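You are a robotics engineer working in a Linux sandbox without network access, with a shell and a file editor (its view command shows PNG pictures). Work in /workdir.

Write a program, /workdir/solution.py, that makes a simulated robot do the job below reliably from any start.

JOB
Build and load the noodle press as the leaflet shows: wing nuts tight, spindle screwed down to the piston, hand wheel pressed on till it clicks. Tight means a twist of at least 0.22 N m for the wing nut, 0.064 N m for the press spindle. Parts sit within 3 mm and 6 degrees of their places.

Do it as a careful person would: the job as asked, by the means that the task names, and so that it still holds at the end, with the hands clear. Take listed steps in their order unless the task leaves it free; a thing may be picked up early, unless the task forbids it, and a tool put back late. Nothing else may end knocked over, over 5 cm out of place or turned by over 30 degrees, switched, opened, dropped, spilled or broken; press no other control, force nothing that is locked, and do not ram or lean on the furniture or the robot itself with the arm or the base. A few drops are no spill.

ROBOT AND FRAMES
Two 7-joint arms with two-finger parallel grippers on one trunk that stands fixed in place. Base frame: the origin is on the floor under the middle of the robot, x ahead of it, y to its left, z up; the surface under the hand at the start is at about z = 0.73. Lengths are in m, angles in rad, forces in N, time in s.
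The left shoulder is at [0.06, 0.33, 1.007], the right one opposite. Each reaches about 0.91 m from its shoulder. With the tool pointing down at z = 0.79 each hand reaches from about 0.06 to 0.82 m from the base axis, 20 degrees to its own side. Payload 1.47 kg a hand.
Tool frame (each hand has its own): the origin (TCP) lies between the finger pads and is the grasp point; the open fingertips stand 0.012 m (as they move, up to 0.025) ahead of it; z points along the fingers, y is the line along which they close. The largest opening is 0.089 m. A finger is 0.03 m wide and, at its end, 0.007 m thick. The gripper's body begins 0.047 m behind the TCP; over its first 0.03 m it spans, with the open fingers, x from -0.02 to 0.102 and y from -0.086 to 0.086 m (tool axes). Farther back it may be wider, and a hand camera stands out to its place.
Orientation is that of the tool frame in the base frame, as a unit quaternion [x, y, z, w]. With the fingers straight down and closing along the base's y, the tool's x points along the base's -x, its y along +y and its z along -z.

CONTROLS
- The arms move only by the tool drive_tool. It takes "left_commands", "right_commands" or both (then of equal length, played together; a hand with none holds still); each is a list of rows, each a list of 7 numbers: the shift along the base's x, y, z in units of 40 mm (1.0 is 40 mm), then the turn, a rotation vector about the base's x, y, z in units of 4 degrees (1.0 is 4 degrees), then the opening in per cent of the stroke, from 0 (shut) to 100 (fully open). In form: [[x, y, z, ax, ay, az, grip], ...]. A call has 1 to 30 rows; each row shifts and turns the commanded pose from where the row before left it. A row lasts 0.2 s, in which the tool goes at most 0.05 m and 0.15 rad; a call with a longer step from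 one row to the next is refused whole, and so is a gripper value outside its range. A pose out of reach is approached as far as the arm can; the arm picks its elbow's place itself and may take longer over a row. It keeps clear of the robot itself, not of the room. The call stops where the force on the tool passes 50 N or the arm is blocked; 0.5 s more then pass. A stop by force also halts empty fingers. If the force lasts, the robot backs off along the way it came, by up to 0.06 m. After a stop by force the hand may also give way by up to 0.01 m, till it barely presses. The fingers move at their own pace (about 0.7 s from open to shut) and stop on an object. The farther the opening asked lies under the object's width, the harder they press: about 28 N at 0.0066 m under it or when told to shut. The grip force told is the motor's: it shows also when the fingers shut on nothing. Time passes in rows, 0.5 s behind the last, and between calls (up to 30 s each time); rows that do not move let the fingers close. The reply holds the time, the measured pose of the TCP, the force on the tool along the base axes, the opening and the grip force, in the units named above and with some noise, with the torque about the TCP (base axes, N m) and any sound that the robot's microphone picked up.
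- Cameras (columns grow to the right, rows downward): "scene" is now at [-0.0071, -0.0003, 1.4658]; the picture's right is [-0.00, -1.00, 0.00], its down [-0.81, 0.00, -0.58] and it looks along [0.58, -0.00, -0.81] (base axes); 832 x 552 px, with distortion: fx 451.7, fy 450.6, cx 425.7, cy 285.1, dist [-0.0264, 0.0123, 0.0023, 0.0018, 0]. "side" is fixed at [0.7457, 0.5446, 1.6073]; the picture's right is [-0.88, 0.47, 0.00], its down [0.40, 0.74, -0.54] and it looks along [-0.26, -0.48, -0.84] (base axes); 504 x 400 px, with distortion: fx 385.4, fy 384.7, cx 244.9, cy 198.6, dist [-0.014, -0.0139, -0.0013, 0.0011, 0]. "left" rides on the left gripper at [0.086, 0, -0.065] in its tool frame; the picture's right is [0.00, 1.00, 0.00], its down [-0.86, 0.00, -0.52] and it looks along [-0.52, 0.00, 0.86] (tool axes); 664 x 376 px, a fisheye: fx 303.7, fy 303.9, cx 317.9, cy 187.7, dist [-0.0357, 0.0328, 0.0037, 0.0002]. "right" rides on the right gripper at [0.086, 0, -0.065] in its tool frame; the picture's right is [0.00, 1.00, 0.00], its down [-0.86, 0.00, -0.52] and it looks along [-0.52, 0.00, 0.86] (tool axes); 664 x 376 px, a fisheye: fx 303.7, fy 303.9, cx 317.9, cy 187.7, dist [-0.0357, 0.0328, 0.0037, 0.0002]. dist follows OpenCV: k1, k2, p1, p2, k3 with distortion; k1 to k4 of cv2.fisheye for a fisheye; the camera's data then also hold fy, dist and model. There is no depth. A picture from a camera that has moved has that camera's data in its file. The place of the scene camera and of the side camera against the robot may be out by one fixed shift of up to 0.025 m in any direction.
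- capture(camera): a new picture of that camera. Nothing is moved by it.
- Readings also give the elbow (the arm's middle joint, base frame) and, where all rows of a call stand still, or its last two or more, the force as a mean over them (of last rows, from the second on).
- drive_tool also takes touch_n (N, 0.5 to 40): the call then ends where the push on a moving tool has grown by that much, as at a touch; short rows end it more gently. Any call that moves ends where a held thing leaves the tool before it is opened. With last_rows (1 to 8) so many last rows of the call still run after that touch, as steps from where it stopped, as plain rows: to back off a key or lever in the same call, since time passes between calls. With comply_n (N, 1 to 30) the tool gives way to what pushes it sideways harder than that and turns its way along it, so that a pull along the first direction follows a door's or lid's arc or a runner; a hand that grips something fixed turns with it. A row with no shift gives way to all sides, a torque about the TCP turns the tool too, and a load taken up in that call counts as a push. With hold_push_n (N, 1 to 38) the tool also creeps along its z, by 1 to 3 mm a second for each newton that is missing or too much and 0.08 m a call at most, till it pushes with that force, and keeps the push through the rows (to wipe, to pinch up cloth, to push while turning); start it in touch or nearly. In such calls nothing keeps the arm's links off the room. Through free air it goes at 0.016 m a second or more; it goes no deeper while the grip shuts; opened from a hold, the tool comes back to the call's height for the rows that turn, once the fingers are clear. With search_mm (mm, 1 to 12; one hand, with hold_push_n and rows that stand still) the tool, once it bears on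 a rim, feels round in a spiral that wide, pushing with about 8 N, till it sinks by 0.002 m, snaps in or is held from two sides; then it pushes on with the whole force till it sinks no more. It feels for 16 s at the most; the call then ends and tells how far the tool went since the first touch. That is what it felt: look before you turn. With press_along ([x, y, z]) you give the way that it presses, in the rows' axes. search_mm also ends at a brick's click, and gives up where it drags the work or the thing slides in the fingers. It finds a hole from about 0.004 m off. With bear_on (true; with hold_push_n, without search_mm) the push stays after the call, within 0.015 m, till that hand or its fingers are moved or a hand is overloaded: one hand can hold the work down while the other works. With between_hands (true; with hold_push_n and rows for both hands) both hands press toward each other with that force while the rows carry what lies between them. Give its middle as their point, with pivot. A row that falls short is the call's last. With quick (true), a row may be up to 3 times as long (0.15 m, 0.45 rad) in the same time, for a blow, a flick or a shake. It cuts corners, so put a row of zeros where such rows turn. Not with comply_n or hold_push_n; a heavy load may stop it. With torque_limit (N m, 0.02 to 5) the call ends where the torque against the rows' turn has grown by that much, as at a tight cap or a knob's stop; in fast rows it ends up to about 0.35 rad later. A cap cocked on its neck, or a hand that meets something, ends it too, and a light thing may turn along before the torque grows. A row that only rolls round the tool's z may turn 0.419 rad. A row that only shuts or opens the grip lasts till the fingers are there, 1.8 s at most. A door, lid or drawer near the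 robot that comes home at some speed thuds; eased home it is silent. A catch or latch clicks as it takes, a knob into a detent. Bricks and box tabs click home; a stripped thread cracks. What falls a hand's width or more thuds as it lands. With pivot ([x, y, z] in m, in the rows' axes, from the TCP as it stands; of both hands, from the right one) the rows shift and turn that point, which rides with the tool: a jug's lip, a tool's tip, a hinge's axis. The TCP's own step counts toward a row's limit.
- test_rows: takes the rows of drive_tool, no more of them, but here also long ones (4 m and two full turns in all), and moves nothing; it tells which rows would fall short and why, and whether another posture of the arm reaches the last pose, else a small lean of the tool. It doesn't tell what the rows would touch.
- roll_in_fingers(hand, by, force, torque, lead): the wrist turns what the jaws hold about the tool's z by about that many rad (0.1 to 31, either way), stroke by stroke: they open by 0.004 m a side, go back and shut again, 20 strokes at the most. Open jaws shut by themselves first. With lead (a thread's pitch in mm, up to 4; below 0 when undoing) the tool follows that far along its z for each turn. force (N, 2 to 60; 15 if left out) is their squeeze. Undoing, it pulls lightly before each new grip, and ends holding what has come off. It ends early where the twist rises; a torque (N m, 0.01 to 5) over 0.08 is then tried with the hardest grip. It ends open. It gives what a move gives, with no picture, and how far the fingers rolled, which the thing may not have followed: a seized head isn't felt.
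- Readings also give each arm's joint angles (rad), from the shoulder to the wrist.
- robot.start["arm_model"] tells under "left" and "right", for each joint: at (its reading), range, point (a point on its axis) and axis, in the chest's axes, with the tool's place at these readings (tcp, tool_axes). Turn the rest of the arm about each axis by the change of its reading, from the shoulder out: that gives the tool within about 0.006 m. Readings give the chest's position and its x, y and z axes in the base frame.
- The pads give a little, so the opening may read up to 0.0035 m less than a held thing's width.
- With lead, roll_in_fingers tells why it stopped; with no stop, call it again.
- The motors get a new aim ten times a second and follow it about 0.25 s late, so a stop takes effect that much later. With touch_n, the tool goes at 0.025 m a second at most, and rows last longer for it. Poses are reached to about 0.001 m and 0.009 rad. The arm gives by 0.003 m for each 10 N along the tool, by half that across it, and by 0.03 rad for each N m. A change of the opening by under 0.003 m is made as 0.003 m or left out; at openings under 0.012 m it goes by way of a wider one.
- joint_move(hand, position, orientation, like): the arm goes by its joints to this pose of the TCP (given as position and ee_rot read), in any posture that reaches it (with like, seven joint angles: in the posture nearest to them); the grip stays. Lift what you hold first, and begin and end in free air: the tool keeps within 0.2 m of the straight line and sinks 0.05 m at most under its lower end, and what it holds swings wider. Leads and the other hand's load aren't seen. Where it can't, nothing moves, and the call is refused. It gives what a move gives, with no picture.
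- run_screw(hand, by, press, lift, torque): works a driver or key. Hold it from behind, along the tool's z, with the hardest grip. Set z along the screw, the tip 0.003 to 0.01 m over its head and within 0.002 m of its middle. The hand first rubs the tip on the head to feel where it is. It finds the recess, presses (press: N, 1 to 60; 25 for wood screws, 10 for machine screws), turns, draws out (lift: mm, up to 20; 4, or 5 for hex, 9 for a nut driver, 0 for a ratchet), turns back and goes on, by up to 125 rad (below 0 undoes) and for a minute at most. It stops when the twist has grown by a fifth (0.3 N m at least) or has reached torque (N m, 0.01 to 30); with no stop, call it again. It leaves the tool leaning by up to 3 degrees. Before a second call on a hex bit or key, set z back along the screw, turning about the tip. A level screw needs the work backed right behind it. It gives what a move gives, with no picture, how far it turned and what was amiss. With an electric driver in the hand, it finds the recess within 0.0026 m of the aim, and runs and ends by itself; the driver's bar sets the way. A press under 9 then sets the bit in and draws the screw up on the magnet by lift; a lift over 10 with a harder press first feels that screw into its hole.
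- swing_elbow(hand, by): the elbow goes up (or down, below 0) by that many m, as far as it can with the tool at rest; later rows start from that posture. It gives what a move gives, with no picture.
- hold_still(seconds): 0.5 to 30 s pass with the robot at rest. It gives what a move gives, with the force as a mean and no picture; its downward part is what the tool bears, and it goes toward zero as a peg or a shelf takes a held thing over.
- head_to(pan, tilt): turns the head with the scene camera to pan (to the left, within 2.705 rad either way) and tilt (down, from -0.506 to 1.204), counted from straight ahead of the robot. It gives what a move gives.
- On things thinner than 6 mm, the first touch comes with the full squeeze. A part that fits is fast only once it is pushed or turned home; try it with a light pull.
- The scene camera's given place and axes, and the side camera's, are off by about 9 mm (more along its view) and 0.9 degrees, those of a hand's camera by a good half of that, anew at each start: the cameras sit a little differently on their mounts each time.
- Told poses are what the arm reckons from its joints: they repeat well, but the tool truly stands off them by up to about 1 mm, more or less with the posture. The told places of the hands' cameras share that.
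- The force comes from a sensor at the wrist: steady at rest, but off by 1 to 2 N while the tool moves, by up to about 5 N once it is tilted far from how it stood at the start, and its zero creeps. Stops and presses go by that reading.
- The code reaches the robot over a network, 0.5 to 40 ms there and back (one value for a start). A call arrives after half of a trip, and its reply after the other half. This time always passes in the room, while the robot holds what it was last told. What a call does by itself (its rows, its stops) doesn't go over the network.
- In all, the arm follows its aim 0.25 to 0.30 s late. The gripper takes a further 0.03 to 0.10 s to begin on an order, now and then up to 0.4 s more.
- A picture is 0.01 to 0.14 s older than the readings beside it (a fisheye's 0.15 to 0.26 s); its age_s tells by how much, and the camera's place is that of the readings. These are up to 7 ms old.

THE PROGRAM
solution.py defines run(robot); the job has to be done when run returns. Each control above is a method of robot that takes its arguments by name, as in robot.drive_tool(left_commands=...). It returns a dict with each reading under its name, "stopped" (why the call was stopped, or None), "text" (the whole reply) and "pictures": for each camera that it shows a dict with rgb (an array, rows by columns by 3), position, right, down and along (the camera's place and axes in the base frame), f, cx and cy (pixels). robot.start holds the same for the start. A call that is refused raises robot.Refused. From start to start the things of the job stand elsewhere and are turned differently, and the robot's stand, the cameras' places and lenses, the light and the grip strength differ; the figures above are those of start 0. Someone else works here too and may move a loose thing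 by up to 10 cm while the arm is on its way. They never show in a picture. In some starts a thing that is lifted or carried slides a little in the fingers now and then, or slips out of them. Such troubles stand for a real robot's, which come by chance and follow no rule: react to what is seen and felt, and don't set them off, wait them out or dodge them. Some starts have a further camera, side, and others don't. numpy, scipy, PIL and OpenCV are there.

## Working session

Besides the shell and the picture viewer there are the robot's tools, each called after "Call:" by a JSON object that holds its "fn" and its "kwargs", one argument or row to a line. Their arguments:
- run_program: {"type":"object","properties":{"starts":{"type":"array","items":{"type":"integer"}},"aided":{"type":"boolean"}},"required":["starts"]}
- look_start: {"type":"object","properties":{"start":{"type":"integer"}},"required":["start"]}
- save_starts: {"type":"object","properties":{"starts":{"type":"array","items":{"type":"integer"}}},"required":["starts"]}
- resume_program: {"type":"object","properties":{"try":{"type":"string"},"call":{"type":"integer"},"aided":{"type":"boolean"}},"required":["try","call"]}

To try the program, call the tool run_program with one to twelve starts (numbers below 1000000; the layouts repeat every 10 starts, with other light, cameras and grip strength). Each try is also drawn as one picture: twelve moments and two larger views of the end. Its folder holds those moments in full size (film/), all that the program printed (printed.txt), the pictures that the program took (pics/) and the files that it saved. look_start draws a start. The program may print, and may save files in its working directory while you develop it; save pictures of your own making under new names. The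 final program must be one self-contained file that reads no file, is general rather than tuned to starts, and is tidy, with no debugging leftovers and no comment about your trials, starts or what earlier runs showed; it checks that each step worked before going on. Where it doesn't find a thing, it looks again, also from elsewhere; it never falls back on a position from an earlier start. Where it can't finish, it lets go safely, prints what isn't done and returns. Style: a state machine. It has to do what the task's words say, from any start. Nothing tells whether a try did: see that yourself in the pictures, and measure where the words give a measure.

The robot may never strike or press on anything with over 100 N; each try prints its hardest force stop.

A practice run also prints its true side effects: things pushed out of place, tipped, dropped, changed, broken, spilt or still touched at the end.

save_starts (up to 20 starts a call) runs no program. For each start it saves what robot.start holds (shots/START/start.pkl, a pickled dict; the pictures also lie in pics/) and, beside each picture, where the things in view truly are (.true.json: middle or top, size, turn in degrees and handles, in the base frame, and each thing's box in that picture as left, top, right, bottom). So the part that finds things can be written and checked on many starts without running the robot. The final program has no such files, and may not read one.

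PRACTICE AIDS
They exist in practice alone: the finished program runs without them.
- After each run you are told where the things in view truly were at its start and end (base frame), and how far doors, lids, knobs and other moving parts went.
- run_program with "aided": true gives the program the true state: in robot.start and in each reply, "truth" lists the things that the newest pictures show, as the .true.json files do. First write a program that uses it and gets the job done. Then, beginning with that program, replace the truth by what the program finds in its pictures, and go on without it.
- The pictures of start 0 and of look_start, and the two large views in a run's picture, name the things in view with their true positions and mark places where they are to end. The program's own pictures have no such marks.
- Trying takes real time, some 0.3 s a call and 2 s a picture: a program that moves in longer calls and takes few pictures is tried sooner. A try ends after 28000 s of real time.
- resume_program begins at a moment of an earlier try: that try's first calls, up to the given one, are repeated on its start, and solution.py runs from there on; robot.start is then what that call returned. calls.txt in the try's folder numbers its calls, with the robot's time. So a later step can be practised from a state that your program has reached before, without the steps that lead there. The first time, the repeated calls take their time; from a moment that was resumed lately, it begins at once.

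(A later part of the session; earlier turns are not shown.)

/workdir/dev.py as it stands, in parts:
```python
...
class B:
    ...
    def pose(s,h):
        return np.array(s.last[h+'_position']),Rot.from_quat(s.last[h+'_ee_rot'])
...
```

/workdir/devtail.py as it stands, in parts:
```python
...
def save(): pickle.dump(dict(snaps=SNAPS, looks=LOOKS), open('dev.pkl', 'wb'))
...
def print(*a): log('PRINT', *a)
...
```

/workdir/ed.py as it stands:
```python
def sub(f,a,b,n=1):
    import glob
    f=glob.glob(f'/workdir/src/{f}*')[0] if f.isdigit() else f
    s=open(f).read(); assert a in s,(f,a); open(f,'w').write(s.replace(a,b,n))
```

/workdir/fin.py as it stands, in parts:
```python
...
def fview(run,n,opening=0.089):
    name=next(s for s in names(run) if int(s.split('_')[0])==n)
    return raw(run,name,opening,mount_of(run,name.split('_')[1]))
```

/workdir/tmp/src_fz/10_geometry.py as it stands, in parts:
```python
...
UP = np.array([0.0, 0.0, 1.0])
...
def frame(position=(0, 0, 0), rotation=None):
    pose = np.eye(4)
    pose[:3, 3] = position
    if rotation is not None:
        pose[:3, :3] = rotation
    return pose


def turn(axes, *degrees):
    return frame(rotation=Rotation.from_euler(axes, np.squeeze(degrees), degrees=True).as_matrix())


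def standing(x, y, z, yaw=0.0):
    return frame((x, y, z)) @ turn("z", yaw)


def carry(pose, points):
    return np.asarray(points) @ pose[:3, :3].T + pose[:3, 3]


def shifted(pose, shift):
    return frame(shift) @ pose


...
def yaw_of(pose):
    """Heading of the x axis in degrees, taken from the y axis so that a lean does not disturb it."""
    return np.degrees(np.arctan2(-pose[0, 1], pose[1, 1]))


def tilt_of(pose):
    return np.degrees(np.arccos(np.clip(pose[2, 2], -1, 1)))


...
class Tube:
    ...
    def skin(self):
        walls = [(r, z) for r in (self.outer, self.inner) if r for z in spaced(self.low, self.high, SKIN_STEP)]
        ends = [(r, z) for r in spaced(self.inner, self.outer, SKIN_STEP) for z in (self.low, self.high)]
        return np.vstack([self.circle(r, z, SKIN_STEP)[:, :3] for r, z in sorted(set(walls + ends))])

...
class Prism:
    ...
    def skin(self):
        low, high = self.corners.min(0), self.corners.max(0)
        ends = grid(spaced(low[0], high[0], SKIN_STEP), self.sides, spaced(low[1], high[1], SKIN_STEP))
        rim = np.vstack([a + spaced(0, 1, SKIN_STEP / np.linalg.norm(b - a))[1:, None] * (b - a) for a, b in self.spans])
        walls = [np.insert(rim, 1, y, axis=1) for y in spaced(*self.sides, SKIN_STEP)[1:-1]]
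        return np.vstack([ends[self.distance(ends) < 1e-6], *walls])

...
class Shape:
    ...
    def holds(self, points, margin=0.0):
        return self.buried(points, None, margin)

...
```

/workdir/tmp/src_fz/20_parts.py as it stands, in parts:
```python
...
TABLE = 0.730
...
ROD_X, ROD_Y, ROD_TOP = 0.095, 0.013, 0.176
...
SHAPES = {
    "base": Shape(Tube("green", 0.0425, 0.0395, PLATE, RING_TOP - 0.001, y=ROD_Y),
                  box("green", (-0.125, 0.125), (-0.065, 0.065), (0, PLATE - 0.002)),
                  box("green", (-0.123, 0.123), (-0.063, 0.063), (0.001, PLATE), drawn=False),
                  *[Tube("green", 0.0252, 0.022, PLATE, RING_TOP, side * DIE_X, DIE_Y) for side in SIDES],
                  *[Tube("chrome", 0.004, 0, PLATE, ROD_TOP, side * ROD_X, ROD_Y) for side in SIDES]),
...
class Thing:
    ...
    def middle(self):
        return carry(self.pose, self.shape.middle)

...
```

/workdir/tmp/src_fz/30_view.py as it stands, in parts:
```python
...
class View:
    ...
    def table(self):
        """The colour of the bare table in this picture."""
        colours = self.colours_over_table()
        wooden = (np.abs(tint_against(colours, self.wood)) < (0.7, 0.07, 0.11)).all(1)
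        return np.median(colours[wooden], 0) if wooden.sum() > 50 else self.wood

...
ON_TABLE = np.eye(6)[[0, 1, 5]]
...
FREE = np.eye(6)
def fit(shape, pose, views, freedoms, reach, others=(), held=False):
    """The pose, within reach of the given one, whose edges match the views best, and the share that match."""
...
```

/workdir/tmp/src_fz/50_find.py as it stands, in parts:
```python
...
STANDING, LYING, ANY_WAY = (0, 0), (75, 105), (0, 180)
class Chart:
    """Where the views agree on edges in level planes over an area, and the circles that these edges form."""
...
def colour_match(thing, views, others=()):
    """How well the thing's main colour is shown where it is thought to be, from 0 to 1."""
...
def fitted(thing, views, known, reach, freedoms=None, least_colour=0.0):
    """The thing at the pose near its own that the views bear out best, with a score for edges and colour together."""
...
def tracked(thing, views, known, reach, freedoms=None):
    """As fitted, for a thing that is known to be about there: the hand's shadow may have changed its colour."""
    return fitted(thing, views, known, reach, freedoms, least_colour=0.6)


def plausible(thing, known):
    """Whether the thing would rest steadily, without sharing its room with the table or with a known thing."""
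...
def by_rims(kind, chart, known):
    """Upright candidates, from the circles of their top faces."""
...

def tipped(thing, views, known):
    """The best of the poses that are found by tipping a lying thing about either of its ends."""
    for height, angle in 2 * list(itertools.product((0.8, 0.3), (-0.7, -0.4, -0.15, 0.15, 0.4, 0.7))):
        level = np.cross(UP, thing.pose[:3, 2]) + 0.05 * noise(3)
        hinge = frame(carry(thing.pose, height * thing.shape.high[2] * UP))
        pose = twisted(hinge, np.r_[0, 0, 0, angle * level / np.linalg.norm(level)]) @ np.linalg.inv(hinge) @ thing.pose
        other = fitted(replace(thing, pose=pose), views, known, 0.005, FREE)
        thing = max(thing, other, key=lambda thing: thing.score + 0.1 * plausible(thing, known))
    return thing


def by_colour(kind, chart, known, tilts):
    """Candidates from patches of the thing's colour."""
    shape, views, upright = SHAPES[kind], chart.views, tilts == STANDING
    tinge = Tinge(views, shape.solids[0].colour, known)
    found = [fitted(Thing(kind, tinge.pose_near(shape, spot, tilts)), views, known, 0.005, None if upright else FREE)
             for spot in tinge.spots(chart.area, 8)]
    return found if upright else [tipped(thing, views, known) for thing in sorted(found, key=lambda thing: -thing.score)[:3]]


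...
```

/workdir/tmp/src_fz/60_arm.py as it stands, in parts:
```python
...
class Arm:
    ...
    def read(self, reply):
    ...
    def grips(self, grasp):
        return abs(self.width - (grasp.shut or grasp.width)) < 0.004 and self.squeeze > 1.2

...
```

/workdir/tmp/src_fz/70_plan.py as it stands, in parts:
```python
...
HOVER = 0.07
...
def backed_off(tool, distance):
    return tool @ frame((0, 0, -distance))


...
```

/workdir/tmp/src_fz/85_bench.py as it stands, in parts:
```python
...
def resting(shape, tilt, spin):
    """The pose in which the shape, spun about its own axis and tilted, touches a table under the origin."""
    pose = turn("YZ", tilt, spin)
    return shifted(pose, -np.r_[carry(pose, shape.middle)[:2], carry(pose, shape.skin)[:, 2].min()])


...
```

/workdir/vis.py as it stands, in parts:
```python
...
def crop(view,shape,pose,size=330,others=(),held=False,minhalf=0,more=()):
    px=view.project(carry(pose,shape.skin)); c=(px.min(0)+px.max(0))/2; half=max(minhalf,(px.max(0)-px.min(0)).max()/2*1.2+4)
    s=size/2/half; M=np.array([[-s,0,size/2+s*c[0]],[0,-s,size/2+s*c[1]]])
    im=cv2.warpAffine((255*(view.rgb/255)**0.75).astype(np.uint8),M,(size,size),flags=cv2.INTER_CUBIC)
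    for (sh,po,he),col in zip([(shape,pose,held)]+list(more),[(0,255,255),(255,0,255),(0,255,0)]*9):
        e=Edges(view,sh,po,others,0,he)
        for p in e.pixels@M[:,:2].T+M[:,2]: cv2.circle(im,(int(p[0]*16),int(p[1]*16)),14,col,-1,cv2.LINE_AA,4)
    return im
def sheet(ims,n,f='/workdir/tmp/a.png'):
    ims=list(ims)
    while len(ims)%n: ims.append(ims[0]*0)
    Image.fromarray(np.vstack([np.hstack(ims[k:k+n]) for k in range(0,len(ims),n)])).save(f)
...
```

View /workdir/tmp/a.png

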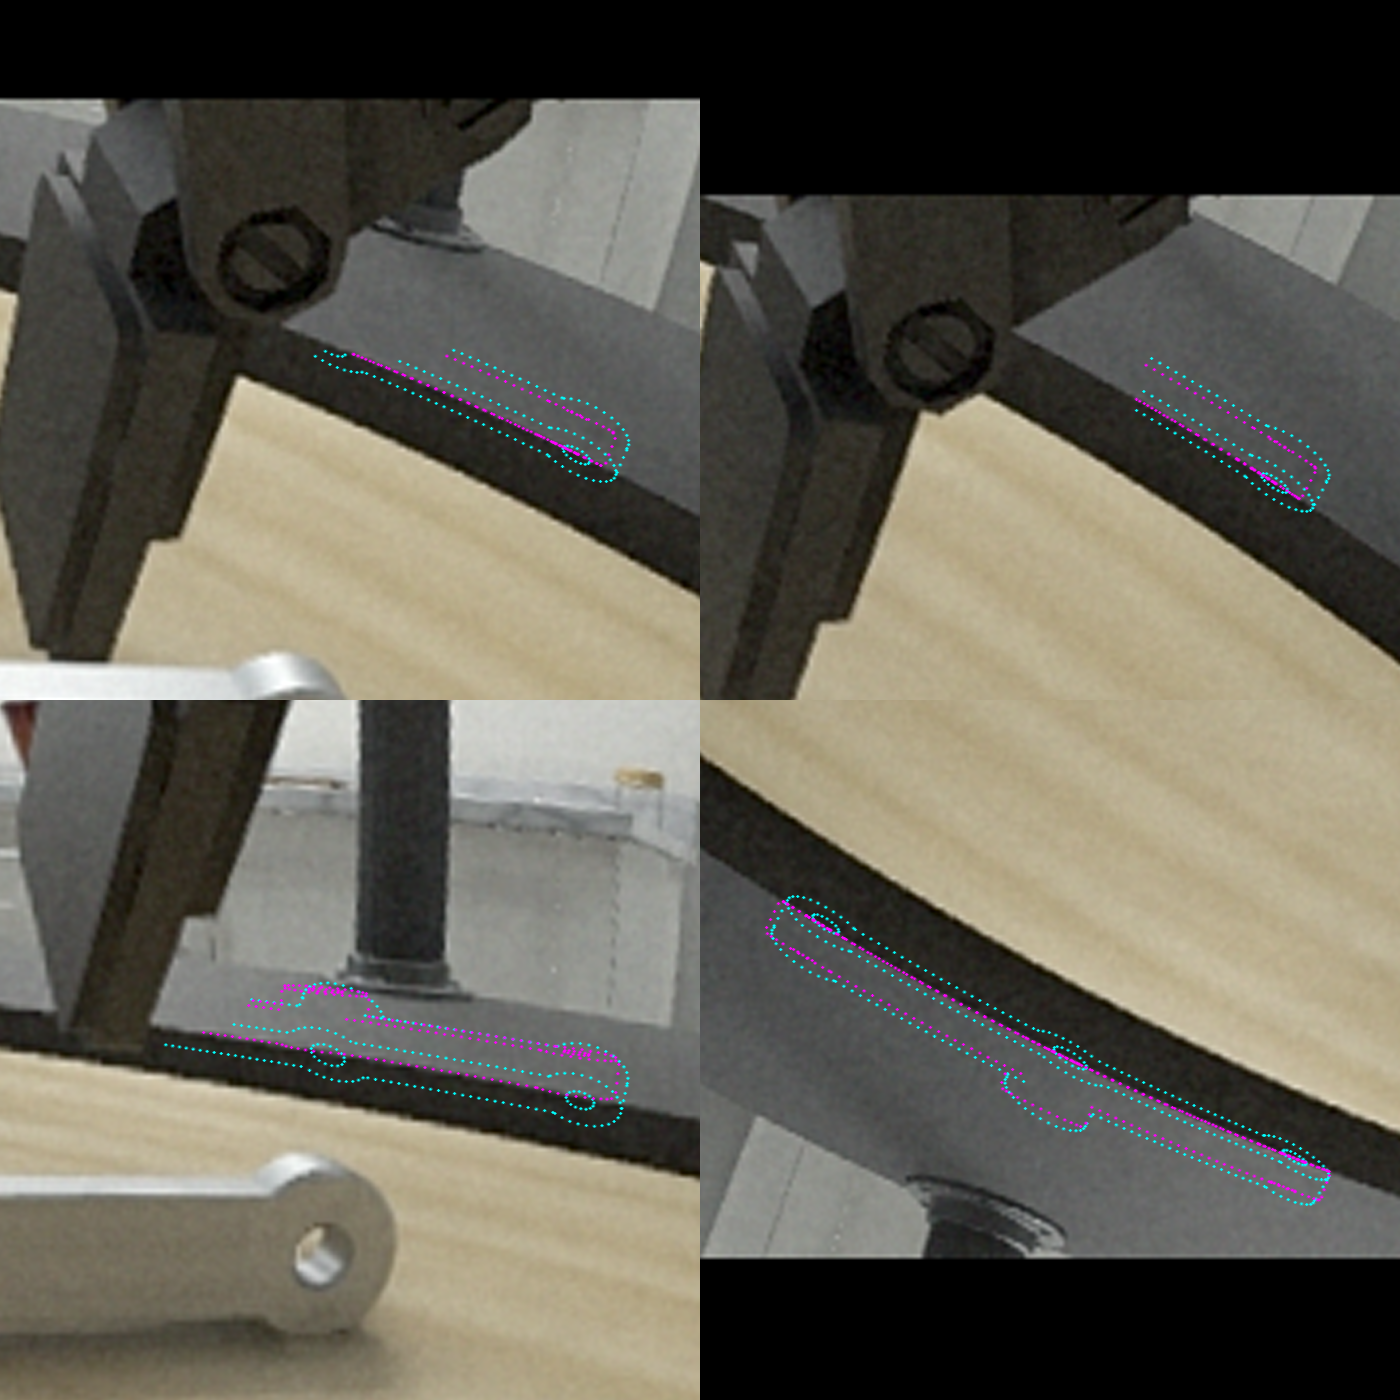

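```bash
cd /workdir && cat src/20_parts.py; grep -n "def tilt_of" -A4 src/10_geometry.py; grep -n "class Thing" -A40 src/*.py | head -60
```

```text
# ---------------------------------------------------------------- the parts and the hand

TABLE = 0.730
PLATE = 0.014
RING_TOP = PLATE + 0.004
ROD_X, ROD_Y, ROD_TOP = 0.095, 0.013, 0.176
DIE_X, DIE_Y = 0.0885, -0.0315
EYE = 0.012
RIB = 0.024
SIDES = (-1, 1)


def die(colour):
    return Shape(Tube(colour, 0.026, 0.0213, 0.012, 0.024), Tube(colour, 0.0205, 0.017, 0, 0.0119),
                 Tube(colour, 0.017, 0, 0, 0.004, drawn=False))


def cross_piece(outer, inner, height):
    """The yoke or the bridge: a middle ring with a bar and an eye on either side."""
    bars = [box("steel", (side * (outer - 0.004), side * 0.086), (-0.0105, 0.0105), (0, EYE)) for side in SIDES]
    eyes = [Tube("steel", 0.0147, 0.005, 0, EYE, x=side * ROD_X) for side in SIDES]
    return Shape(Tube("steel", outer, inner, 0, height), *bars, *eyes)


def wing(side):
    corners = [(0.008, 0.001), (0.020, 0.009), (0.021, 0.0215), (0.012, 0.0215), (0.008, 0.010)]
    return Prism("brass", [(side * x, z) for x, z in corners], -0.002, 0.002)


SHAPES = {
    "base": Shape(Tube("green", 0.0425, 0.0395, PLATE, RING_TOP - 0.001, y=ROD_Y),
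                  box("green", (-0.125, 0.125), (-0.065, 0.065), (0, PLATE - 0.002)),
                  box("green", (-0.123, 0.123), (-0.063, 0.063), (0.001, PLATE), drawn=False),
                  *[Tube("green", 0.0252, 0.022, PLATE, RING_TOP, side * DIE_X, DIE_Y) for side in SIDES],
                  *[Tube("chrome", 0.004, 0, PLATE, ROD_TOP, side * ROD_X, ROD_Y) for side in SIDES]),
    "rod": Shape(Tube("chrome", 0.004, 0, PLATE, ROD_TOP)),
    "stand": Shape(Tube("beech", 0.018, 0.0067, 0.012, 0.041, x=0.045),
                   box("beech", (-0.085, 0.085), (-0.035, 0.035), (0, 0.012)),
                   box("beech", (-0.046, -0.034), (-0.028, 0.028), (0.012, RIB))),
    "bowl": Shape(Tube("blue", 0.045, 0.042, 0.026, 0.029), Tube("white", 0.043, 0.040, 0.016, 0.0259, drawn=False),
                  Tube("white", 0.040, 0.037, 0.003, 0.016, drawn=False), Tube("white", 0.037, 0, 0, 0.003, drawn=False)),
    "sieve": Shape(Tube("bamboo", 0.0295, 0.0265, 0, 0.038), Tube("bamboo", 0.0264, 0, 0.001, 0.003, drawn=False)),
    "short pillar": Shape(Tube("walnut", 0.0123, 0.005, 0, 0.050)),
    "long pillar": Shape(Tube("walnut", 0.0123, 0.005, 0, 0.070)),
    "yoke": cross_piece(0.0293, 0.0217, EYE),
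    "bridge": cross_piece(0.016, 0.0065, 0.020),
    "brass die": die("brass"),
    "copper die": die("copper"),
    "black die": die("black"),
    "seal": Shape(Tube("red", 0.020, 0.017, 0, 0.004)),
    "barrel": Shape(Tube("brass", 0.020, 0.0173, 0, 0.050)),
    "dough": Shape(Tube("white", 0.016, 0, 0.003, 0.045), Tube("white", 0.013, 0, 0, 0.048)),
    "piston": Shape(Tube("walnut", 0.0165, 0, 0, 0.024)),
    "wing nut": Shape(Tube("brass", 0.009, 0.0043, 0, 0.010), wing(-1), wing(1)),
    "spindle": Shape(Tube("chrome", 0.014, 0, 0.0521, 0.064), Tube("chrome", 0.005, 0, 0, 0.016),
                     Tube("chrome", 0.006, 0, 0.016, 0.052), Tube("chrome", 0.0048, 0, 0.0641, 0.075)),
    "wheel": Shape(Tube("red", 0.0288, 0.022, 0.002, 0.0118), Tube("red", 0.0268, 0.024, 0.012, 0.014),
                   Tube("red", 0.011, 0.006, 0, 0.014), Tube("red", 0.0218, 0.0112, 0.001, 0.008, drawn=False)),
    "leaflet": Shape(Prism("white", [(0, 0), (0.165, 0), (0.165, 0.286)], -0.212, 0.212)),
}

# Brightness, red over green and green over blue of each material, as logarithms against the table's: middle and spread.
TINTS = {
    "table": ((-0.2, 0.01, 0.02), (0.5, 0.05, 0.09)),
    "side table": ((-0.3, -0.40, -0.10), (0.5, 0.10, 0.10)),
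    "brass": ((-0.70, 0.15, 0.65), (0.6, 0.12, 0.28)),
    "copper": ((-0.90, 0.52, 0.23), (0.6, 0.18, 0.20)),
    "black": ((-1.20, -0.10, -0.26), (0.6, 0.08, 0.12)),
    "steel": ((-0.25, -0.10, -0.24), (0.6, 0.05, 0.08)),
    "chrome": ((-0.35, -0.08, -0.17), (0.6, 0.05, 0.09)),
    "white": ((0.00, -0.07, -0.17), (0.4, 0.04, 0.06)),
    "blue": ((-0.30, -0.11, -0.33), (0.5, 0.06, 0.12)),
    "walnut": ((-0.65, 0.24, 0.13), (0.5, 0.08, 0.12)),
    "red": ((-0.85, 0.75, -0.08), (0.5, 0.30, 0.18)),
    "bamboo": ((-0.70, 0.08, 0.16), (0.4, 0.05, 0.10)),
    "beech": ((-0.30, 0.14, 0.10), (0.4, 0.07, 0.10)),
    "green": ((-0.90, -0.32, -0.14), (0.5, 0.08, 0.10)),
}


def likeness(tint, colour):
    middle, spread = TINTS[colour]
    return np.exp((tint - np.float32(middle)) ** 2 @ (-0.5 / np.float32(spread) ** 2))


@dataclass(eq=False)
class Thing:
    kind: str
    pose: np.ndarray
    score: float = 0.0
    missing: bool = False

    @property
    def shape(self):
        return SHAPES[self.kind]

    @property
    def middle(self):
        return carry(self.pose, self.shape.middle)

    @property
    def skin(self):
        return carry(self.pose, self.shape.skin)

    @property
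    def sunk(self):
        """How deep the thing would be in the table."""
        return max(TABLE - self.skin[:, 2].min(), 0.0)

    def holds(self, points, margin=0.0):
        return self.shape.holds(carry(np.linalg.inv(self.pose), points), margin)


FULL_OPENING = 0.089
FINGERS = [4, 5, 8, 9]
PAD_SETBACK = 0.0015


def fingertip(opening):
    """How far the fingertips stand ahead of the TCP: the fingers swing on links."""
    return np.sqrt(0.055 ** 2 - (opening / 2 - 0.009) ** 2) - 0.0296


@functools.cache
def hand_shape(opening_mm):
    half, tip = opening_mm / 2000, fingertip(opening_mm / 1000)
    knuckle = np.interp(half, (0, 0.0155, 0.029, 0.0445), (0.055, 0.068, 0.077, 0.087))
    solids = [Prism("dark", [(-0.022, -0.047), (0.022, -0.047), (0.038, -0.14), (0.038, -0.17), (-0.038, -0.17),
                             (-0.038, -0.14)], -0.053, 0.053),
              box("dark", (-0.058, -0.028), (-0.018, 0.018), (-0.135, -0.087)),
              Prism("dark", [(0.076, -0.076), (0.098, -0.063), (0.113, -0.088), (0.091, -0.101)], -0.014, 0.014),
              Prism("dark", [(0.036, -0.116), (0.082, -0.089), (0.088, -0.098), (0.038, -0.129)], -0.006, 0.006)]
    for side in SIDES:
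        solids += [box("dark", (-0.015, 0.015), (side * half, side * (half + 0.007)), (tip - 0.008, tip)),
                   box("dark", (-0.016, 0.016), (side * half, side * (half + 0.013)), (tip - 0.045, tip - 0.008)),
                   box("dark", (-0.015, 0.015), (side * half, side * (half + 0.026)), (tip - 0.066, tip - 0.042)),
                   box("dark", (-0.009, 0.009), (side * (half + 0.02), side * knuckle), (tip - 0.092, tip - 0.056))]
    return Shape(*solids)


@functools.cache
def finger_shape(opening_mm):
    return Shape(*hand_shape(opening_mm).solids[4:])


44:def tilt_of(pose):
45-    return np.degrees(np.arccos(np.clip(pose[2, 2], -1, 1)))
46-
47-
48-def gap(a, b):
src/20_parts.py:87:class Thing:
src/20_parts.py-88-    kind: str
src/20_parts.py-89-    pose: np.ndarray
src/20_parts.py-90-    score: float = 0.0
src/20_parts.py-91-    missing: bool = False
src/20_parts.py-92-
src/20_parts.py-93-    @property
src/20_parts.py-94-    def shape(self):
src/20_parts.py-95-        return SHAPES[self.kind]
src/20_parts.py-96-
src/20_parts.py-97-    @property
src/20_parts.py-98-    def middle(self):
src/20_parts.py-99-        return carry(self.pose, self.shape.middle)
src/20_parts.py-100-
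src/20_parts.py-101-    @property
src/20_parts.py-102-    def skin(self):
src/20_parts.py-103-        return carry(self.pose, self.shape.skin)
src/20_parts.py-104-
src/20_parts.py-105-    @property
src/20_parts.py-106-    def sunk(self):
src/20_parts.py-107-        """How deep the thing would be in the table."""
src/20_parts.py-108-        return max(TABLE - self.skin[:, 2].min(), 0.0)
src/20_parts.py-109-
src/20_parts.py-110-    def holds(self, points, margin=0.0):
src/20_parts.py-111-        return self.shape.holds(carry(np.linalg.inv(self.pose), points), margin)
src/20_parts.py-112-
src/20_parts.py-113-
src/20_parts.py-114-FULL_OPENING = 0.089
src/20_parts.py-115-FINGERS = [4, 5, 8, 9]
src/20_parts.py-116-PAD_SETBACK = 0.0015
src/20_parts.py-117-
src/20_parts.py-118-
src/20_parts.py-119-def fingertip(opening):
src/20_parts.py-120-    """How far the fingertips stand ahead of the TCP: the fingers swing on links."""
src/20_parts.py-121-    return np.sqrt(0.055 ** 2 - (opening / 2 - 0.009) ** 2) - 0.0296
src/20_parts.py-122-
src/20_parts.py-123-
src/20_parts.py-124-@functools.cache
src/20_parts.py-125-def hand_shape(opening_mm):
src/20_parts.py-126-    half, tip = opening_mm / 2000, fingertip(opening_mm / 1000)
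src/20_parts.py-127-    knuckle = np.interp(half, (0, 0.0155, 0.029, 0.0445), (0.055, 0.068, 0.077, 0.087))
```

```bash
cd /workdir && cat > /tmp/t1.py <<'EOF'
exec(open('/workdir/fin.py').read())
np.set_printoptions(precision=3,suppress=True,linewidth=200)
run='042_start84'
base=Thing('base',standing(0.463,-0.094,TABLE,178)); known=[base]
vs=[fview(run,n) for n in (586,588,590,592,594,596)]
S=SHAPES['bridge']
c=[fitted(Thing('bridge',standing(0.464,0.081,0.746,-43)@turn('x',a)@frame(-S.middle)),vs,known,0.005,FREE) for a in (90,-90)]
for b in c: print(b.score,b.middle,tilt_of(b.pose),b.sunk,colour_match(b,vs,known))
b=max(c,key=lambda t:t.score); np.save('/workdir/tmp/b84.npy',b.pose)
b.pose=shifted(b.pose,b.sunk*UP); ims=[]
for n,w in((600,0.054),(620,0.054),(639,0.054),(660,0.054)):
    v=fview(run,n,w)
    print('tool in bridge',(np.linalg.inv(b.pose)@backed_off(v.tool,-HOVER))[:3,2:].T.round(3).tolist())
    for fr in (None,ON_TABLE):
        s=tracked(b,[v],known,0.005,fr)
        print(n,round(s.score,2),(s.middle-b.middle)*1e3,round(tilt_of(s.pose)),round(s.sunk*1e3,1),'colour',colour_match(s,[v],known), 'edges',fit(b.shape,b.pose,[v],FREE if fr is None else fr,0.005)[1])
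        if fr is None: ims.append(crop(v,b.shape,b.pose,700,more=[(s.shape,s.pose,False)]))
sheet(ims,2)
EOF
export OMP_NUM_THREADS=1 OPENBLAS_NUM_THREADS=1; python3 /tmp/t1.py; sed -n 1,119p src/50_find.py
```

```text
0.2625239814749666 [0.464 0.081 0.745] 88.24925373008634 0.0012693935566836512 0.11840496957302094
0.2637994226211671 [0.469 0.087 0.745] 91.95585172358183 0.0013702315136886467 0.13539230823516846
tool in bridge [[0.001, 0.98, -0.197], [-0.001, -0.014, 0.044]]
600 0.45 [-0.246  0.581 -0.179] 90 0.7 colour 0.011456617154181004 edges 0.5797550828218759
600 0.43 [0.195 0.365 0.   ] 92 0.0 colour 0.012693842872977257 edges 0.5518674545170388
tool in bridge [[-0.001, 1.0, -0.009], [-0.001, -0.022, 0.034]]
620 0.43 [ 0.183 -0.694 -1.005] 90 0.8 colour 0.007350154686719179 edges 0.5541683515414396
620 0.4 [0.032 0.479 0.   ] 92 0.0 colour 0.004512383136898279 edges 0.5218996417289895
tool in bridge [[-0.0, 0.792, -0.611], [-0.001, -0.017, 0.042]]
639 0.4 [ 0.982 -0.412 -0.23 ] 89 0.1 colour 0.03901214152574539 edges 0.5176518145226269
639 0.38 [0.445 0.742 0.   ] 92 0.0 colour 0.04081379249691963 edges 0.48734799357182057
tool in bridge [[-0.0, 0.366, -0.931], [-0.001, -0.019, 0.035]]
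660 0.41 [-1.494 -0.015 -1.087] 90 1.7 colour 0.009084997698664665 edges 0.5313835869422677
660 0.39 [-0.312 -0.02   0.   ] 92 0.0 colour 0.01014482881873846 edges 0.5099064716844175
# ---------------------------------------------------------------- finding things

CHART_STEP = 0.0015
WORK_AREA = ((0.19, 0.96), (-0.54, 0.54))
STANDING, LYING, ANY_WAY = (0, 0), (75, 105), (0, 180)


class Chart:
    """Where the views agree on edges in level planes over an area, and the circles that these edges form."""

    def __init__(self, views, area):
        self.views, self.area = views, area
        self.xs, self.ys = (np.arange(*span, CHART_STEP) for span in area)
        self.planes = {}

    def plane(self, height):
        """Each edge as a complex number: its clearness, at twice the angle of its normal."""
        level = round(height / 0.002)
        if level not in self.planes:
            self.planes[level] = np.vstack([self.strip(self.xs[first:first + 120], level * 0.002)
                                            for first in range(0, len(self.xs), 120)])
        return self.planes[level]

    def strip(self, xs, height):
        points = grid(xs, self.ys, [height]).reshape(len(xs), len(self.ys), 3).astype(np.float32)
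        total, weights = 0, 0.05
        for view in self.views:
            pixels = view.project(points)
            flat = sampled(view.smooth, pixels)
            dx, dy = (cv2.Sobel(flat, cv2.CV_32F, *order, scale=1 / 8) for order in ((0, 1), (1, 0)))
            xx, xy, yy = (np.einsum("ijk,ijk->ij", a, b) for a, b in ((dx, dx), (dx, dy), (dy, dy)))
            noise = (0.025 * (flat.sum(2) / 3 + 40)) ** 2
            weight = view.covers(pixels) * view.nearness(points, 0.25)
            total, weights = total + weight * (xx - yy + 2j * xy) / (xx + yy + 3 * noise), weights + weight
        return total / weights

    def circles(self, tube, floor, count):
        """The likeliest places of the tube's top face."""
        plane = self.plane(floor + tube.high)
        span = int(tube.outer / CHART_STEP) + 3
        offsets = (np.arange(-span, span + 1)[:, None] + 1j * np.arange(-span, span + 1)) * CHART_STEP
        band = sum(np.exp(-0.5 * ((abs(offsets) - r) / (0.5 * CHART_STEP)) ** 2) for r in (tube.outer, tube.inner) if r)
        kernel = band / band.sum() * np.exp(2j * np.angle(offsets))
        response = sum(cv2.filter2D(part(plane), -1, part(kernel)) for part in (np.real, np.imag))
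        peaks = np.argwhere(response == cv2.dilate(response, np.ones((9, 9))))
        peaks = peaks[np.argsort(-response[tuple(peaks.T)])[:count]]
        return [np.array([self.xs[i], self.ys[j], floor]) for i, j in peaks]

    def headings(self, shape, place):
        """The shape with its first solid at the place, turned so that its top edges fit best."""
        poses = [standing(*place, yaw) @ frame(-shape.solids[0].centre) for yaw in np.arange(0, 360, 1.0)]
        edges = shape.fixed_edges[(shape.fixed_edges[:, 5] == 0) & (abs(shape.fixed_edges[:, 2] - EYE) < 0.003)]
        plane = self.plane(place[2] + EYE)

        def likeness(pose):
            i, j = np.round((carry(pose, edges[:, :3])[:, :2] - (self.xs[0], self.ys[0])) / CHART_STEP).astype(int).T
            tangents = edges[:, 3:] @ pose[:2, :3].T @ (1, 1j)
            return -np.real(plane[i.clip(0, len(self.xs) - 1), j.clip(0, len(self.ys) - 1)] * tangents.conj() ** 2).sum()

        return max(poses, key=likeness)


def best_views(views, thing, count=6):
    points = thing.skin[::17]
    seeing = [view for view in views if view.covers(view.project(points)).mean() > 0.15]
    return sorted(seeing, key=lambda view: np.linalg.norm(view.eye - thing.middle))[:count]


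def colour_match(thing, views, others=()):
    """How well the thing's main colour is shown where it is thought to be, from 0 to 1."""
    shape, colour = thing.shape, thing.shape.solids[0].colour
    points = thing.skin[shape.colours == colour]
    points = points[::1 + len(points) // 400]
    shown = []
    for view in views:
        pixels = view.project(points)
        seen = view.covers(pixels)
        for blocker in (thing, *others):
            seen[seen] = ~blocker.shape.hides(blocker.pose, points[seen], view.eye)
        shown.extend(view.tint(sampled(view.smooth, pixels)[seen]))
    return float(likeness(np.median(shown, 0), colour)) if len(shown) > 5 else 0.0


def lines(ring, cup, view):
    """Whether the view shows the ring's colour rather than the cup's where the ring should lie in it."""
    points = ring.skin[ring.shape.skin[:, 2] > ring.shape.high[2] - 0.0005]
    pixels = view.project(points)
    tints = view.tint(sampled(view.smooth, pixels)[view.covers(pixels) & ~cup.shape.hides(cup.pose, points, view.eye)])
    own, other = (likeness(tints, thing.shape.solids[0].colour) for thing in (ring, cup))
    return len(tints) > 10 and (own > other).mean() > 0.38


class Tinge:
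    """Where the views show one colour that the known things do not account for."""

    def __init__(self, views, colour, known):
        def alike(solid):
            return likeness(np.array(TINTS[solid.colour][0]), colour) > 0.1

        self.views = views
        self.maps = [as_bytes(likeness(view.tint(view.smooth), colour) * open_sky, open_sky)
                     for view in views for open_sky in [view.open_sky * (1 - view.outline(known, alike))]]

    def at(self, points):
        points, total = np.float32(points), np.tile(np.float32((0, 0.03)), (len(points), 1))
        for view, shown in zip(self.views, self.maps):
            total += view.nearness(points, 0.3)[:, None] * sampled(shown, view.project(points)) / 255
        return (total[:, 0] / total[:, 1]) ** 2

    def spots(self, area, count):
        """The middles of the clearest small patches of the colour."""
        axes = [np.arange(*span, 0.004) for span in area] + [TABLE + np.array([0.01, 0.025, 0.04])]
        points = grid(*axes).reshape(*map(len, axes), 3)
        tinge = self.at(points.reshape(-1, 3)).reshape(points.shape[:3])
        contrast = cv2.GaussianBlur(tinge, (0, 0), 1.5) - 1.5 * cv2.GaussianBlur(tinge, (0, 0), 8)
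        best = contrast.max(2)
        peaks = 1 + np.argwhere((best == cv2.dilate(best, np.ones((11, 11))))[1:-1, 1:-1])
        return [points[i, j, 0] for i, j in peaks[np.argsort(-best[tuple(peaks.T)])[:count]]]
```

View /workdir/tmp/a.png

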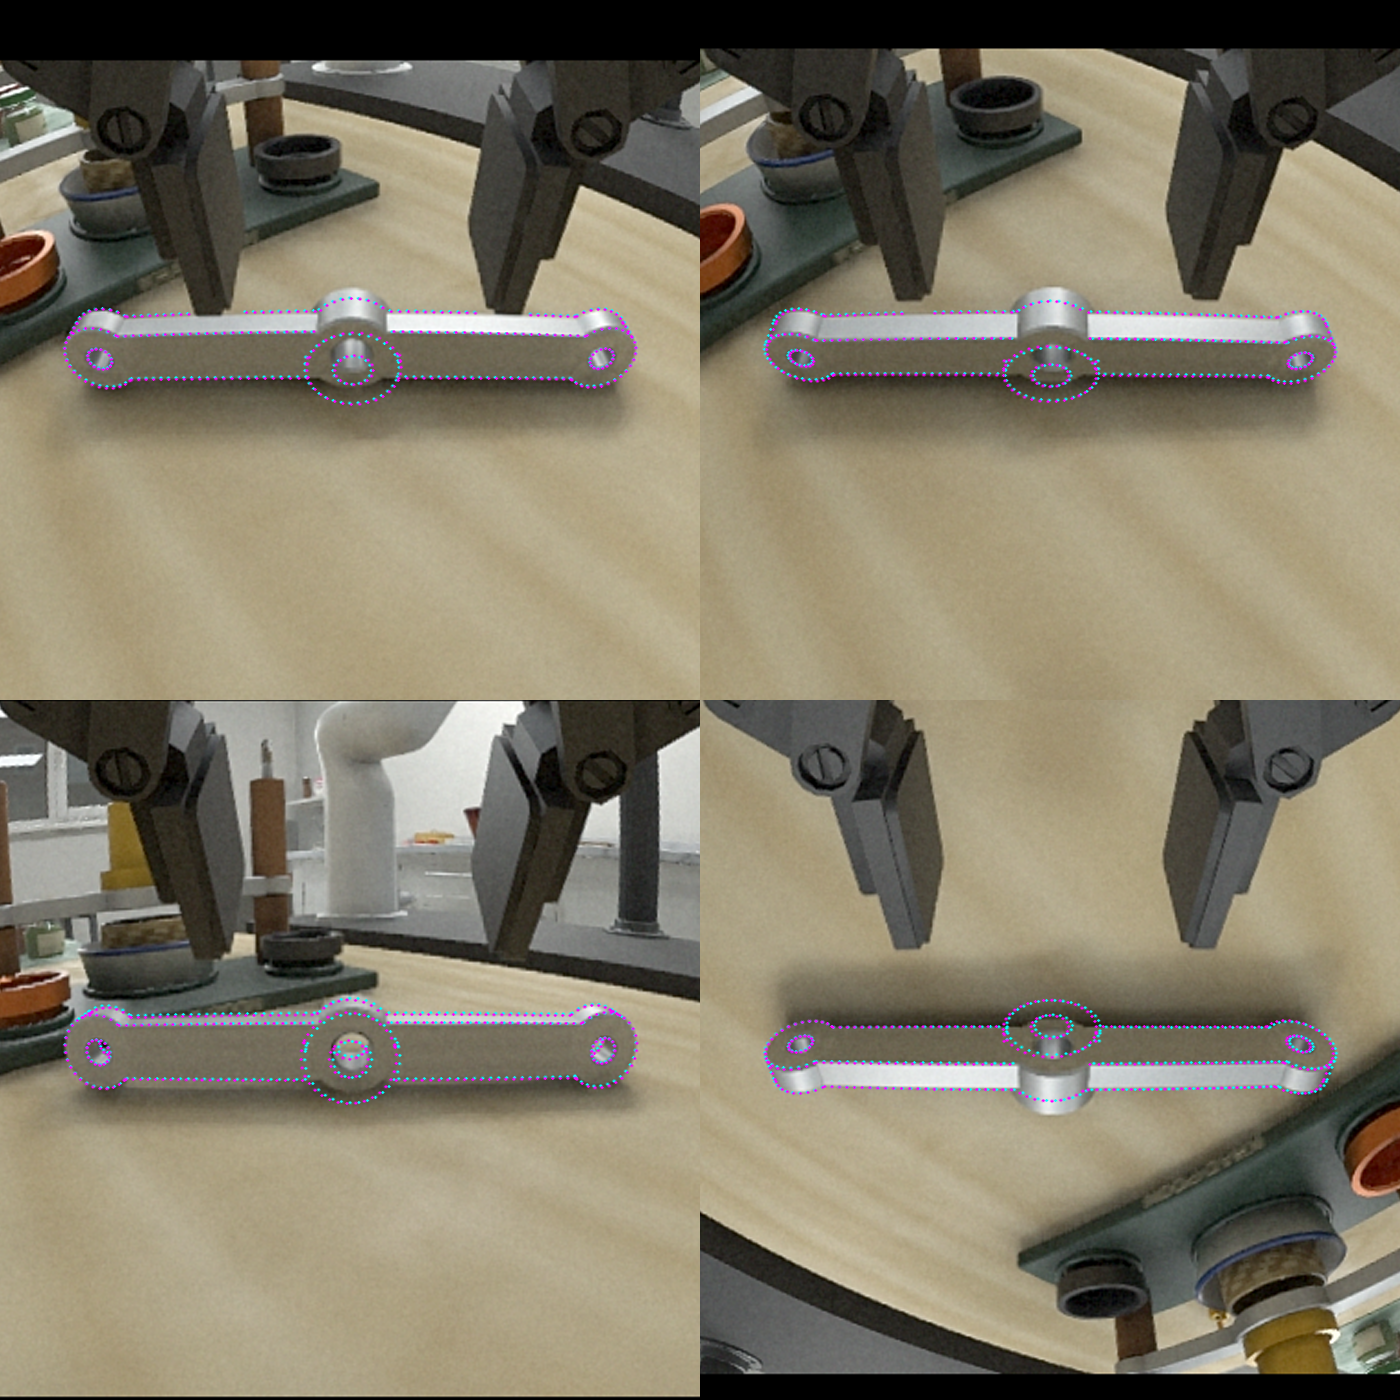

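```bash
cd /workdir && sed -n 328,346p runs/042_start81/calls.txt | tr '\n' ';'; echo; grep -a -h -A12 "^take \[10\] dough" runs/029_start6*/log.txt | grep -a -o "w 0.02[0-9]* [0-9.]*" | tr '\n' ';'; echo; for f in runs/029_start6*/log.txt runs/025_start*/log.txt; do sed -n '/^carry \[10\] dough/,/^release/p' $f | grep -a -o "w 0.0[0-9]* [0-9.]*" | tr '\n' ';' | cut -c1-190; echo; done
```

```text
328 658.5 s drive_tool;329 658.5 s capture;330 660.1 s drive_tool;331 662.9 s drive_tool;332 664.2 s drive_tool;333 664.2 s capture;334 665.9 s drive_tool;335 665.9 s capture;336 668.1 s drive_tool;337 671.8 s drive_tool;338 671.8 s capture;339 673.1 s drive_tool;340 673.1 s capture;341 674.3 s drive_tool;342 675.7 s drive_tool;343 677.6 s drive_tool;344 678.5 s swing_elbow;345 683.2 s drive_tool;346 687.4 s drive_tool;
w 0.0282 2.3;w 0.0282 2.3;w 0.0282 2.7;w 0.0281 2.4;w 0.0281 2.8;w 0.0281 2.2;w 0.0282 2.1;w 0.0282 2.5;w 0.0282 2.5;w 0.028 2.7;w 0.028 2.2;w 0.028 2.3;w 0.0281 2.0;w 0.0281 2.2;w 0.0281 2.0;w 0.0283 2.1;w 0.0272 0.0;w 0.0272 0.1;w 0.0276 1.5;w 0.0276 1.6;w 0.0268 0.0;w 0.0276 1.7;w 0.0276 1.7;w 0.0276 1.8;w 0.0281 2.6;w 0.0281 2.6;w 0.0281 2.8;w 0.028 2.5;w 0.028 2.4;w 0.028 2.0;w 0.0269 4.7;w 0.0269 4.0;w 0.0269 4.3;w 0.028 2.5;w 0.028 2.2;w 0.028 1.9;
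w 0.0282 2.3;w 0.0282 2.7;w 0.0282 2.2;w 0.0282 2.6;w 0.0282 2.6;

w 0.0281 2.8;w 0.0281 2.2;w 0.0281 1.9;w 0.0281 2.0;w 0.0281 2.4;

w 0.0282 2.5;w 0.0282 2.5;w 0.0282 2.4;w 0.0282 1.9;w 0.0282 2.7;

w 0.028 2.2;w 0.028 2.3;w 0.028 3.1;w 0.028 2.4;w 0.028 2.4;

w 0.0281 2.2;w 0.0281 2.0;w 0.0281 1.8;w 0.0281 1.8;w 0.0281 2.2;

w 0.0272 0.0;w 0.0272 0.1;w 0.0272 0.0;w 0.0272 0.1;w 0.0543 0.1;w 0.0543 0.2;w 0.0543 0.1;w 0.0543 0.0;w 0.0883 0.1;w 0.0883 0.1;w 0.0883 0.0;w 0.0883 0.1;w 0.0883 0.0;w 0.0883 0.0;w 0.0883

w 0.0281 2.6;w 0.0281 2.8;w 0.0281 2.5;w 0.0281 2.1;w 0.0281 2.4;

w 0.028 2.4;w 0.028 2.0;w 0.028 2.2;w 0.028 1.8;w 0.028 1.7;

w 0.0269 4.0;w 0.0269 4.3;w 0.0269 4.1;w 0.0269 4.4;w 0.0269 4.1;

w 0.028 2.2;w 0.028 1.9;w 0.028 2.5;w 0.028 2.7;w 0.028 2.0;

sed: can't read runs/025_start*/log.txt: No such file or directory
```

```bash
cd /workdir && sed -n 1,62p src/10_geometry.py && cat > /tmp/e1.py <<'EOF'
from ed import sub
sub('60', "and self.squeeze > 1.2", "and self.squeeze > 0.6")
sub('50', '''    """How well the thing's main colour is shown where it is thought to be, from 0 to 1."""
    shape, colour = thing.shape, thing.shape.solids[0].colour
    points = thing.skin[shape.colours == colour]
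''', '''    """How well the thing's main colour is shown where it is thought to be, from 0 to 1.
    Of a steel bar only the top counts, since its sides mirror the table."""
    shape, colour = thing.shape, thing.shape.solids[0].colour
    points = thing.skin[shape.colours == colour]
    if thing.kind in BARS:
        points = points[~thing.holds(points + 0.002 * UP, 0.0005)]
''')
sub('50', '''STANDING, LYING, ANY_WAY = (0, 0), (75, 105), (0, 180)
''', '''STANDING, LYING, ANY_WAY = (0, 0), (75, 105), (0, 180)
BARS = ("yoke", "bridge")
''')
sub('50', '''def by_colour(kind, chart, known, tilts):''', '''def rolled(bar, views, known):
    """The best of the bar's pose and those along the same line in which it lies flat, on edge or upside down.
    Where its middle ring stands out underneath, it leans on one end."""
    shape, place, poses = bar.shape, standing(*bar.middle[:2], TABLE, yaw_of(bar.pose)), []
    for roll in range(0, 360, 90):
        heights = carry(turn("x", roll), shape.skin)[:, 2]
        lean = round(np.degrees((heights[np.abs(shape.skin[:, 0]) > 0.08].min() - heights.min()) / ROD_X) / 2) * 2
        poses += [place @ on_table(shape, turn("YX", pitch, roll)) for pitch in {-lean, lean}]
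    return max(bar, *(fitted(replace(bar, pose=pose), views, known, 0.008, ON_TABLE) for pose in poses), key=lambda bar: bar.score)


def by_colour(kind, chart, known, tilts):''')
sub('50', '''    return found if upright else [tipped(thing, views, known) for thing in sorted(found, key=lambda thing: -thing.score)[:3]]
''', '''    if kind in BARS:
        return [rolled(thing, views, known) for thing in found]
    return found if upright else [tipped(thing, views, known) for thing in sorted(found, key=lambda thing: -thing.score)[:3]]
''')
sub('85', '''    pose = turn("YZ", tilt, spin)
    return shifted(pose, -np.r_[carry(pose, shape.middle)[:2], carry(pose, shape.skin)[:, 2].min()])
''', '''    return on_table(shape, turn("YZ", tilt, spin))
''')
sub('50', '''def tipped(thing, views, known):''', '''def on_table(shape, pose):
    """The pose, shifted so that the shape touches a table under the origin."""
    return shifted(pose, -np.r_[carry(pose, shape.middle)[:2], carry(pose, shape.skin)[:, 2].min()])


def tipped(thing, views, known):''')
EOF
PYTHONPATH=$PYTHONPATH:/workdir python3 /tmp/e1.py
cat > /tmp/t1.py <<'EOF'
exec(open('/workdir/fin.py').read())
np.set_printoptions(precision=3,suppress=True,linewidth=200)
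run='042_start84'
base=Thing('base',standing(0.463,-0.094,TABLE,178)); known=[base]
vs=[fview(run,n) for n in (586,588,590,592,594,596)]
S=SHAPES['bridge']
c=[fitted(Thing('bridge',standing(0.464,0.081,0.746,-43)@turn('x',a)@frame(-S.middle)),vs,known,0.005,FREE) for a in (90,-90)]
for b in c: print(round(b.score,3),b.middle,b.pose[:3,2],b.sunk,colour_match(b,vs,known))
t=time.time(); b=rolled(c[0],vs,known); print('rolled',round(b.score,3),b.middle,b.pose[:3,2],time.time()-t)
ch=Chart(vs,[(0.3,0.62),(-0.08,0.24)])
print('rims',[(round(b.score,2),b.middle.round(3).tolist()) for b in by_rims('bridge',ch,known)])
for tilts in (STANDING,LYING,ANY_WAY)*2:
    t=time.time(); c=by_colour('bridge',ch,known,tilts)
    print(tilts,round(time.time()-t,1),[(round(b.score,2),b.middle.round(3).tolist(),round(tilt_of(b.pose)),plausible(b,known)) for b in sorted(c,key=lambda b:-b.score)[:4]])
EOF
export OMP_NUM_THREADS=1 OPENBLAS_NUM_THREADS=1; python3 /tmp/t1.py
```

```text
# ---------------------------------------------------------------- geometry

UP = np.array([0.0, 0.0, 1.0])
SKIN_STEP = 0.004
EDGE_STEP = 0.003
GRAZE = 0.0003
RANDOM = np.random.default_rng(0)


def frame(position=(0, 0, 0), rotation=None):
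    pose = np.eye(4)
    pose[:3, 3] = position
    if rotation is not None:
        pose[:3, :3] = rotation
    return pose


def turn(axes, *degrees):
    return frame(rotation=Rotation.from_euler(axes, np.squeeze(degrees), degrees=True).as_matrix())


def standing(x, y, z, yaw=0.0):
    return frame((x, y, z)) @ turn("z", yaw)


def carry(pose, points):
    return np.asarray(points) @ pose[:3, :3].T + pose[:3, 3]


def shifted(pose, shift):
    return frame(shift) @ pose


def twisted(pose, twist):
    """The pose shifted by twist[:3] and turned about its own origin by twist[3:]."""
    return frame(pose[:3, 3] + twist[:3], Rotation.from_rotvec(twist[3:]).as_matrix() @ pose[:3, :3])


def yaw_of(pose):
    """Heading of the x axis in degrees, taken from the y axis so that a lean does not disturb it."""
    return np.degrees(np.arctan2(-pose[0, 1], pose[1, 1]))


def tilt_of(pose):
    return np.degrees(np.arccos(np.clip(pose[2, 2], -1, 1)))


def gap(a, b):
    return float(np.linalg.norm(a[:3, 3] - b[:3, 3]))


def wrapped(degrees, period=360.0):
    return (degrees + period / 2) % period - period / 2


def spaced(low, high, step):
    return np.linspace(low, high, max(2, int(np.ceil(abs(high - low) / step)) + 1))


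def grid(*axes):
    return np.stack(np.meshgrid(*axes, indexing="ij"), -1).reshape(-1, len(axes))

0.539 [0.464 0.081 0.745] [-0.676 -0.736  0.031] 0.0012693935566836512 0.8762996196746826
0.507 [0.469 0.087 0.745] [ 0.676  0.736 -0.034] 0.0013702315136886467 0.8204904794692993
rolled 0.539 [0.464 0.081 0.745] [-0.676 -0.736  0.031] 0.43244314193725586
rims [(np.float64(0.01), [0.555, -0.063, 0.74]), (np.float64(0.02), [0.377, -0.058, 0.74]), (np.float64(0.01), [0.376, -0.068, 0.74]), (np.float64(0.01), [0.375, -0.045, 0.74]), (np.float64(0.02), [0.536, 0.018, 0.74]), (np.float64(0.01), [0.396, 0.146, 0.74]), (np.float64(0.03), [0.433, -0.044, 0.74]), (np.float64(0.15), [0.46, 0.081, 0.74]), (np.float64(0.04), [0.48, 0.062, 0.74])]
(0, 0) 6.5 [(np.float64(0.51), [0.464, 0.081, 0.746], 90, True), (np.float64(0.51), [0.464, 0.081, 0.746], 90, True), (np.float64(0.43), [0.457, 0.087, 0.746], 90, True), (np.float64(0.42), [0.474, 0.083, 0.746], 90, True)]
(75, 105) 6.7 [(np.float64(0.54), [0.464, 0.081, 0.745], 88, True), (np.float64(0.52), [0.464, 0.081, 0.746], 90, True), (np.float64(0.43), [0.462, 0.093, 0.744], 93, True), (np.float64(0.1), [0.749, 0.114, 0.826], 96, False)]
(0, 180) 6.7 [(np.float64(0.51), [0.464, 0.081, 0.746], 90, True), (np.float64(0.51), [0.464, 0.081, 0.746], 90, True), (np.float64(0.51), [0.464, 0.081, 0.746], 90, True), (np.float64(0.09), [0.391, -0.105, 0.741], 176, False)]
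(0, 0) 7.1 [(np.float64(0.52), [0.464, 0.081, 0.746], 90, True), (np.float64(0.52), [0.464, 0.081, 0.746], 90, True), (np.float64(0.45), [0.47, 0.086, 0.746], 90, True), (np.float64(0.43), [0.457, 0.087, 0.746], 90, True)]
(75, 105) 6.7 [(np.float64(0.45), [0.457, 0.087, 0.745], 88, True), (np.float64(0.36), [0.452, 0.103, 0.746], 90, True), (np.float64(0.32), [0.48, 0.068, 0.753], 88, False), (np.float64(0.19), [0.777, 0.102, 0.746], 90, True)]
(0, 180) 7.0 [(np.float64(0.51), [0.464, 0.081, 0.746], 90, True), (np.float64(0.44), [0.47, 0.076, 0.746], 90, True), (np.float64(0.36), [0.453, 0.102, 0.746], 90, True), (np.float64(0.13), [0.411, -0.097, 0.84], 82, False)]
```

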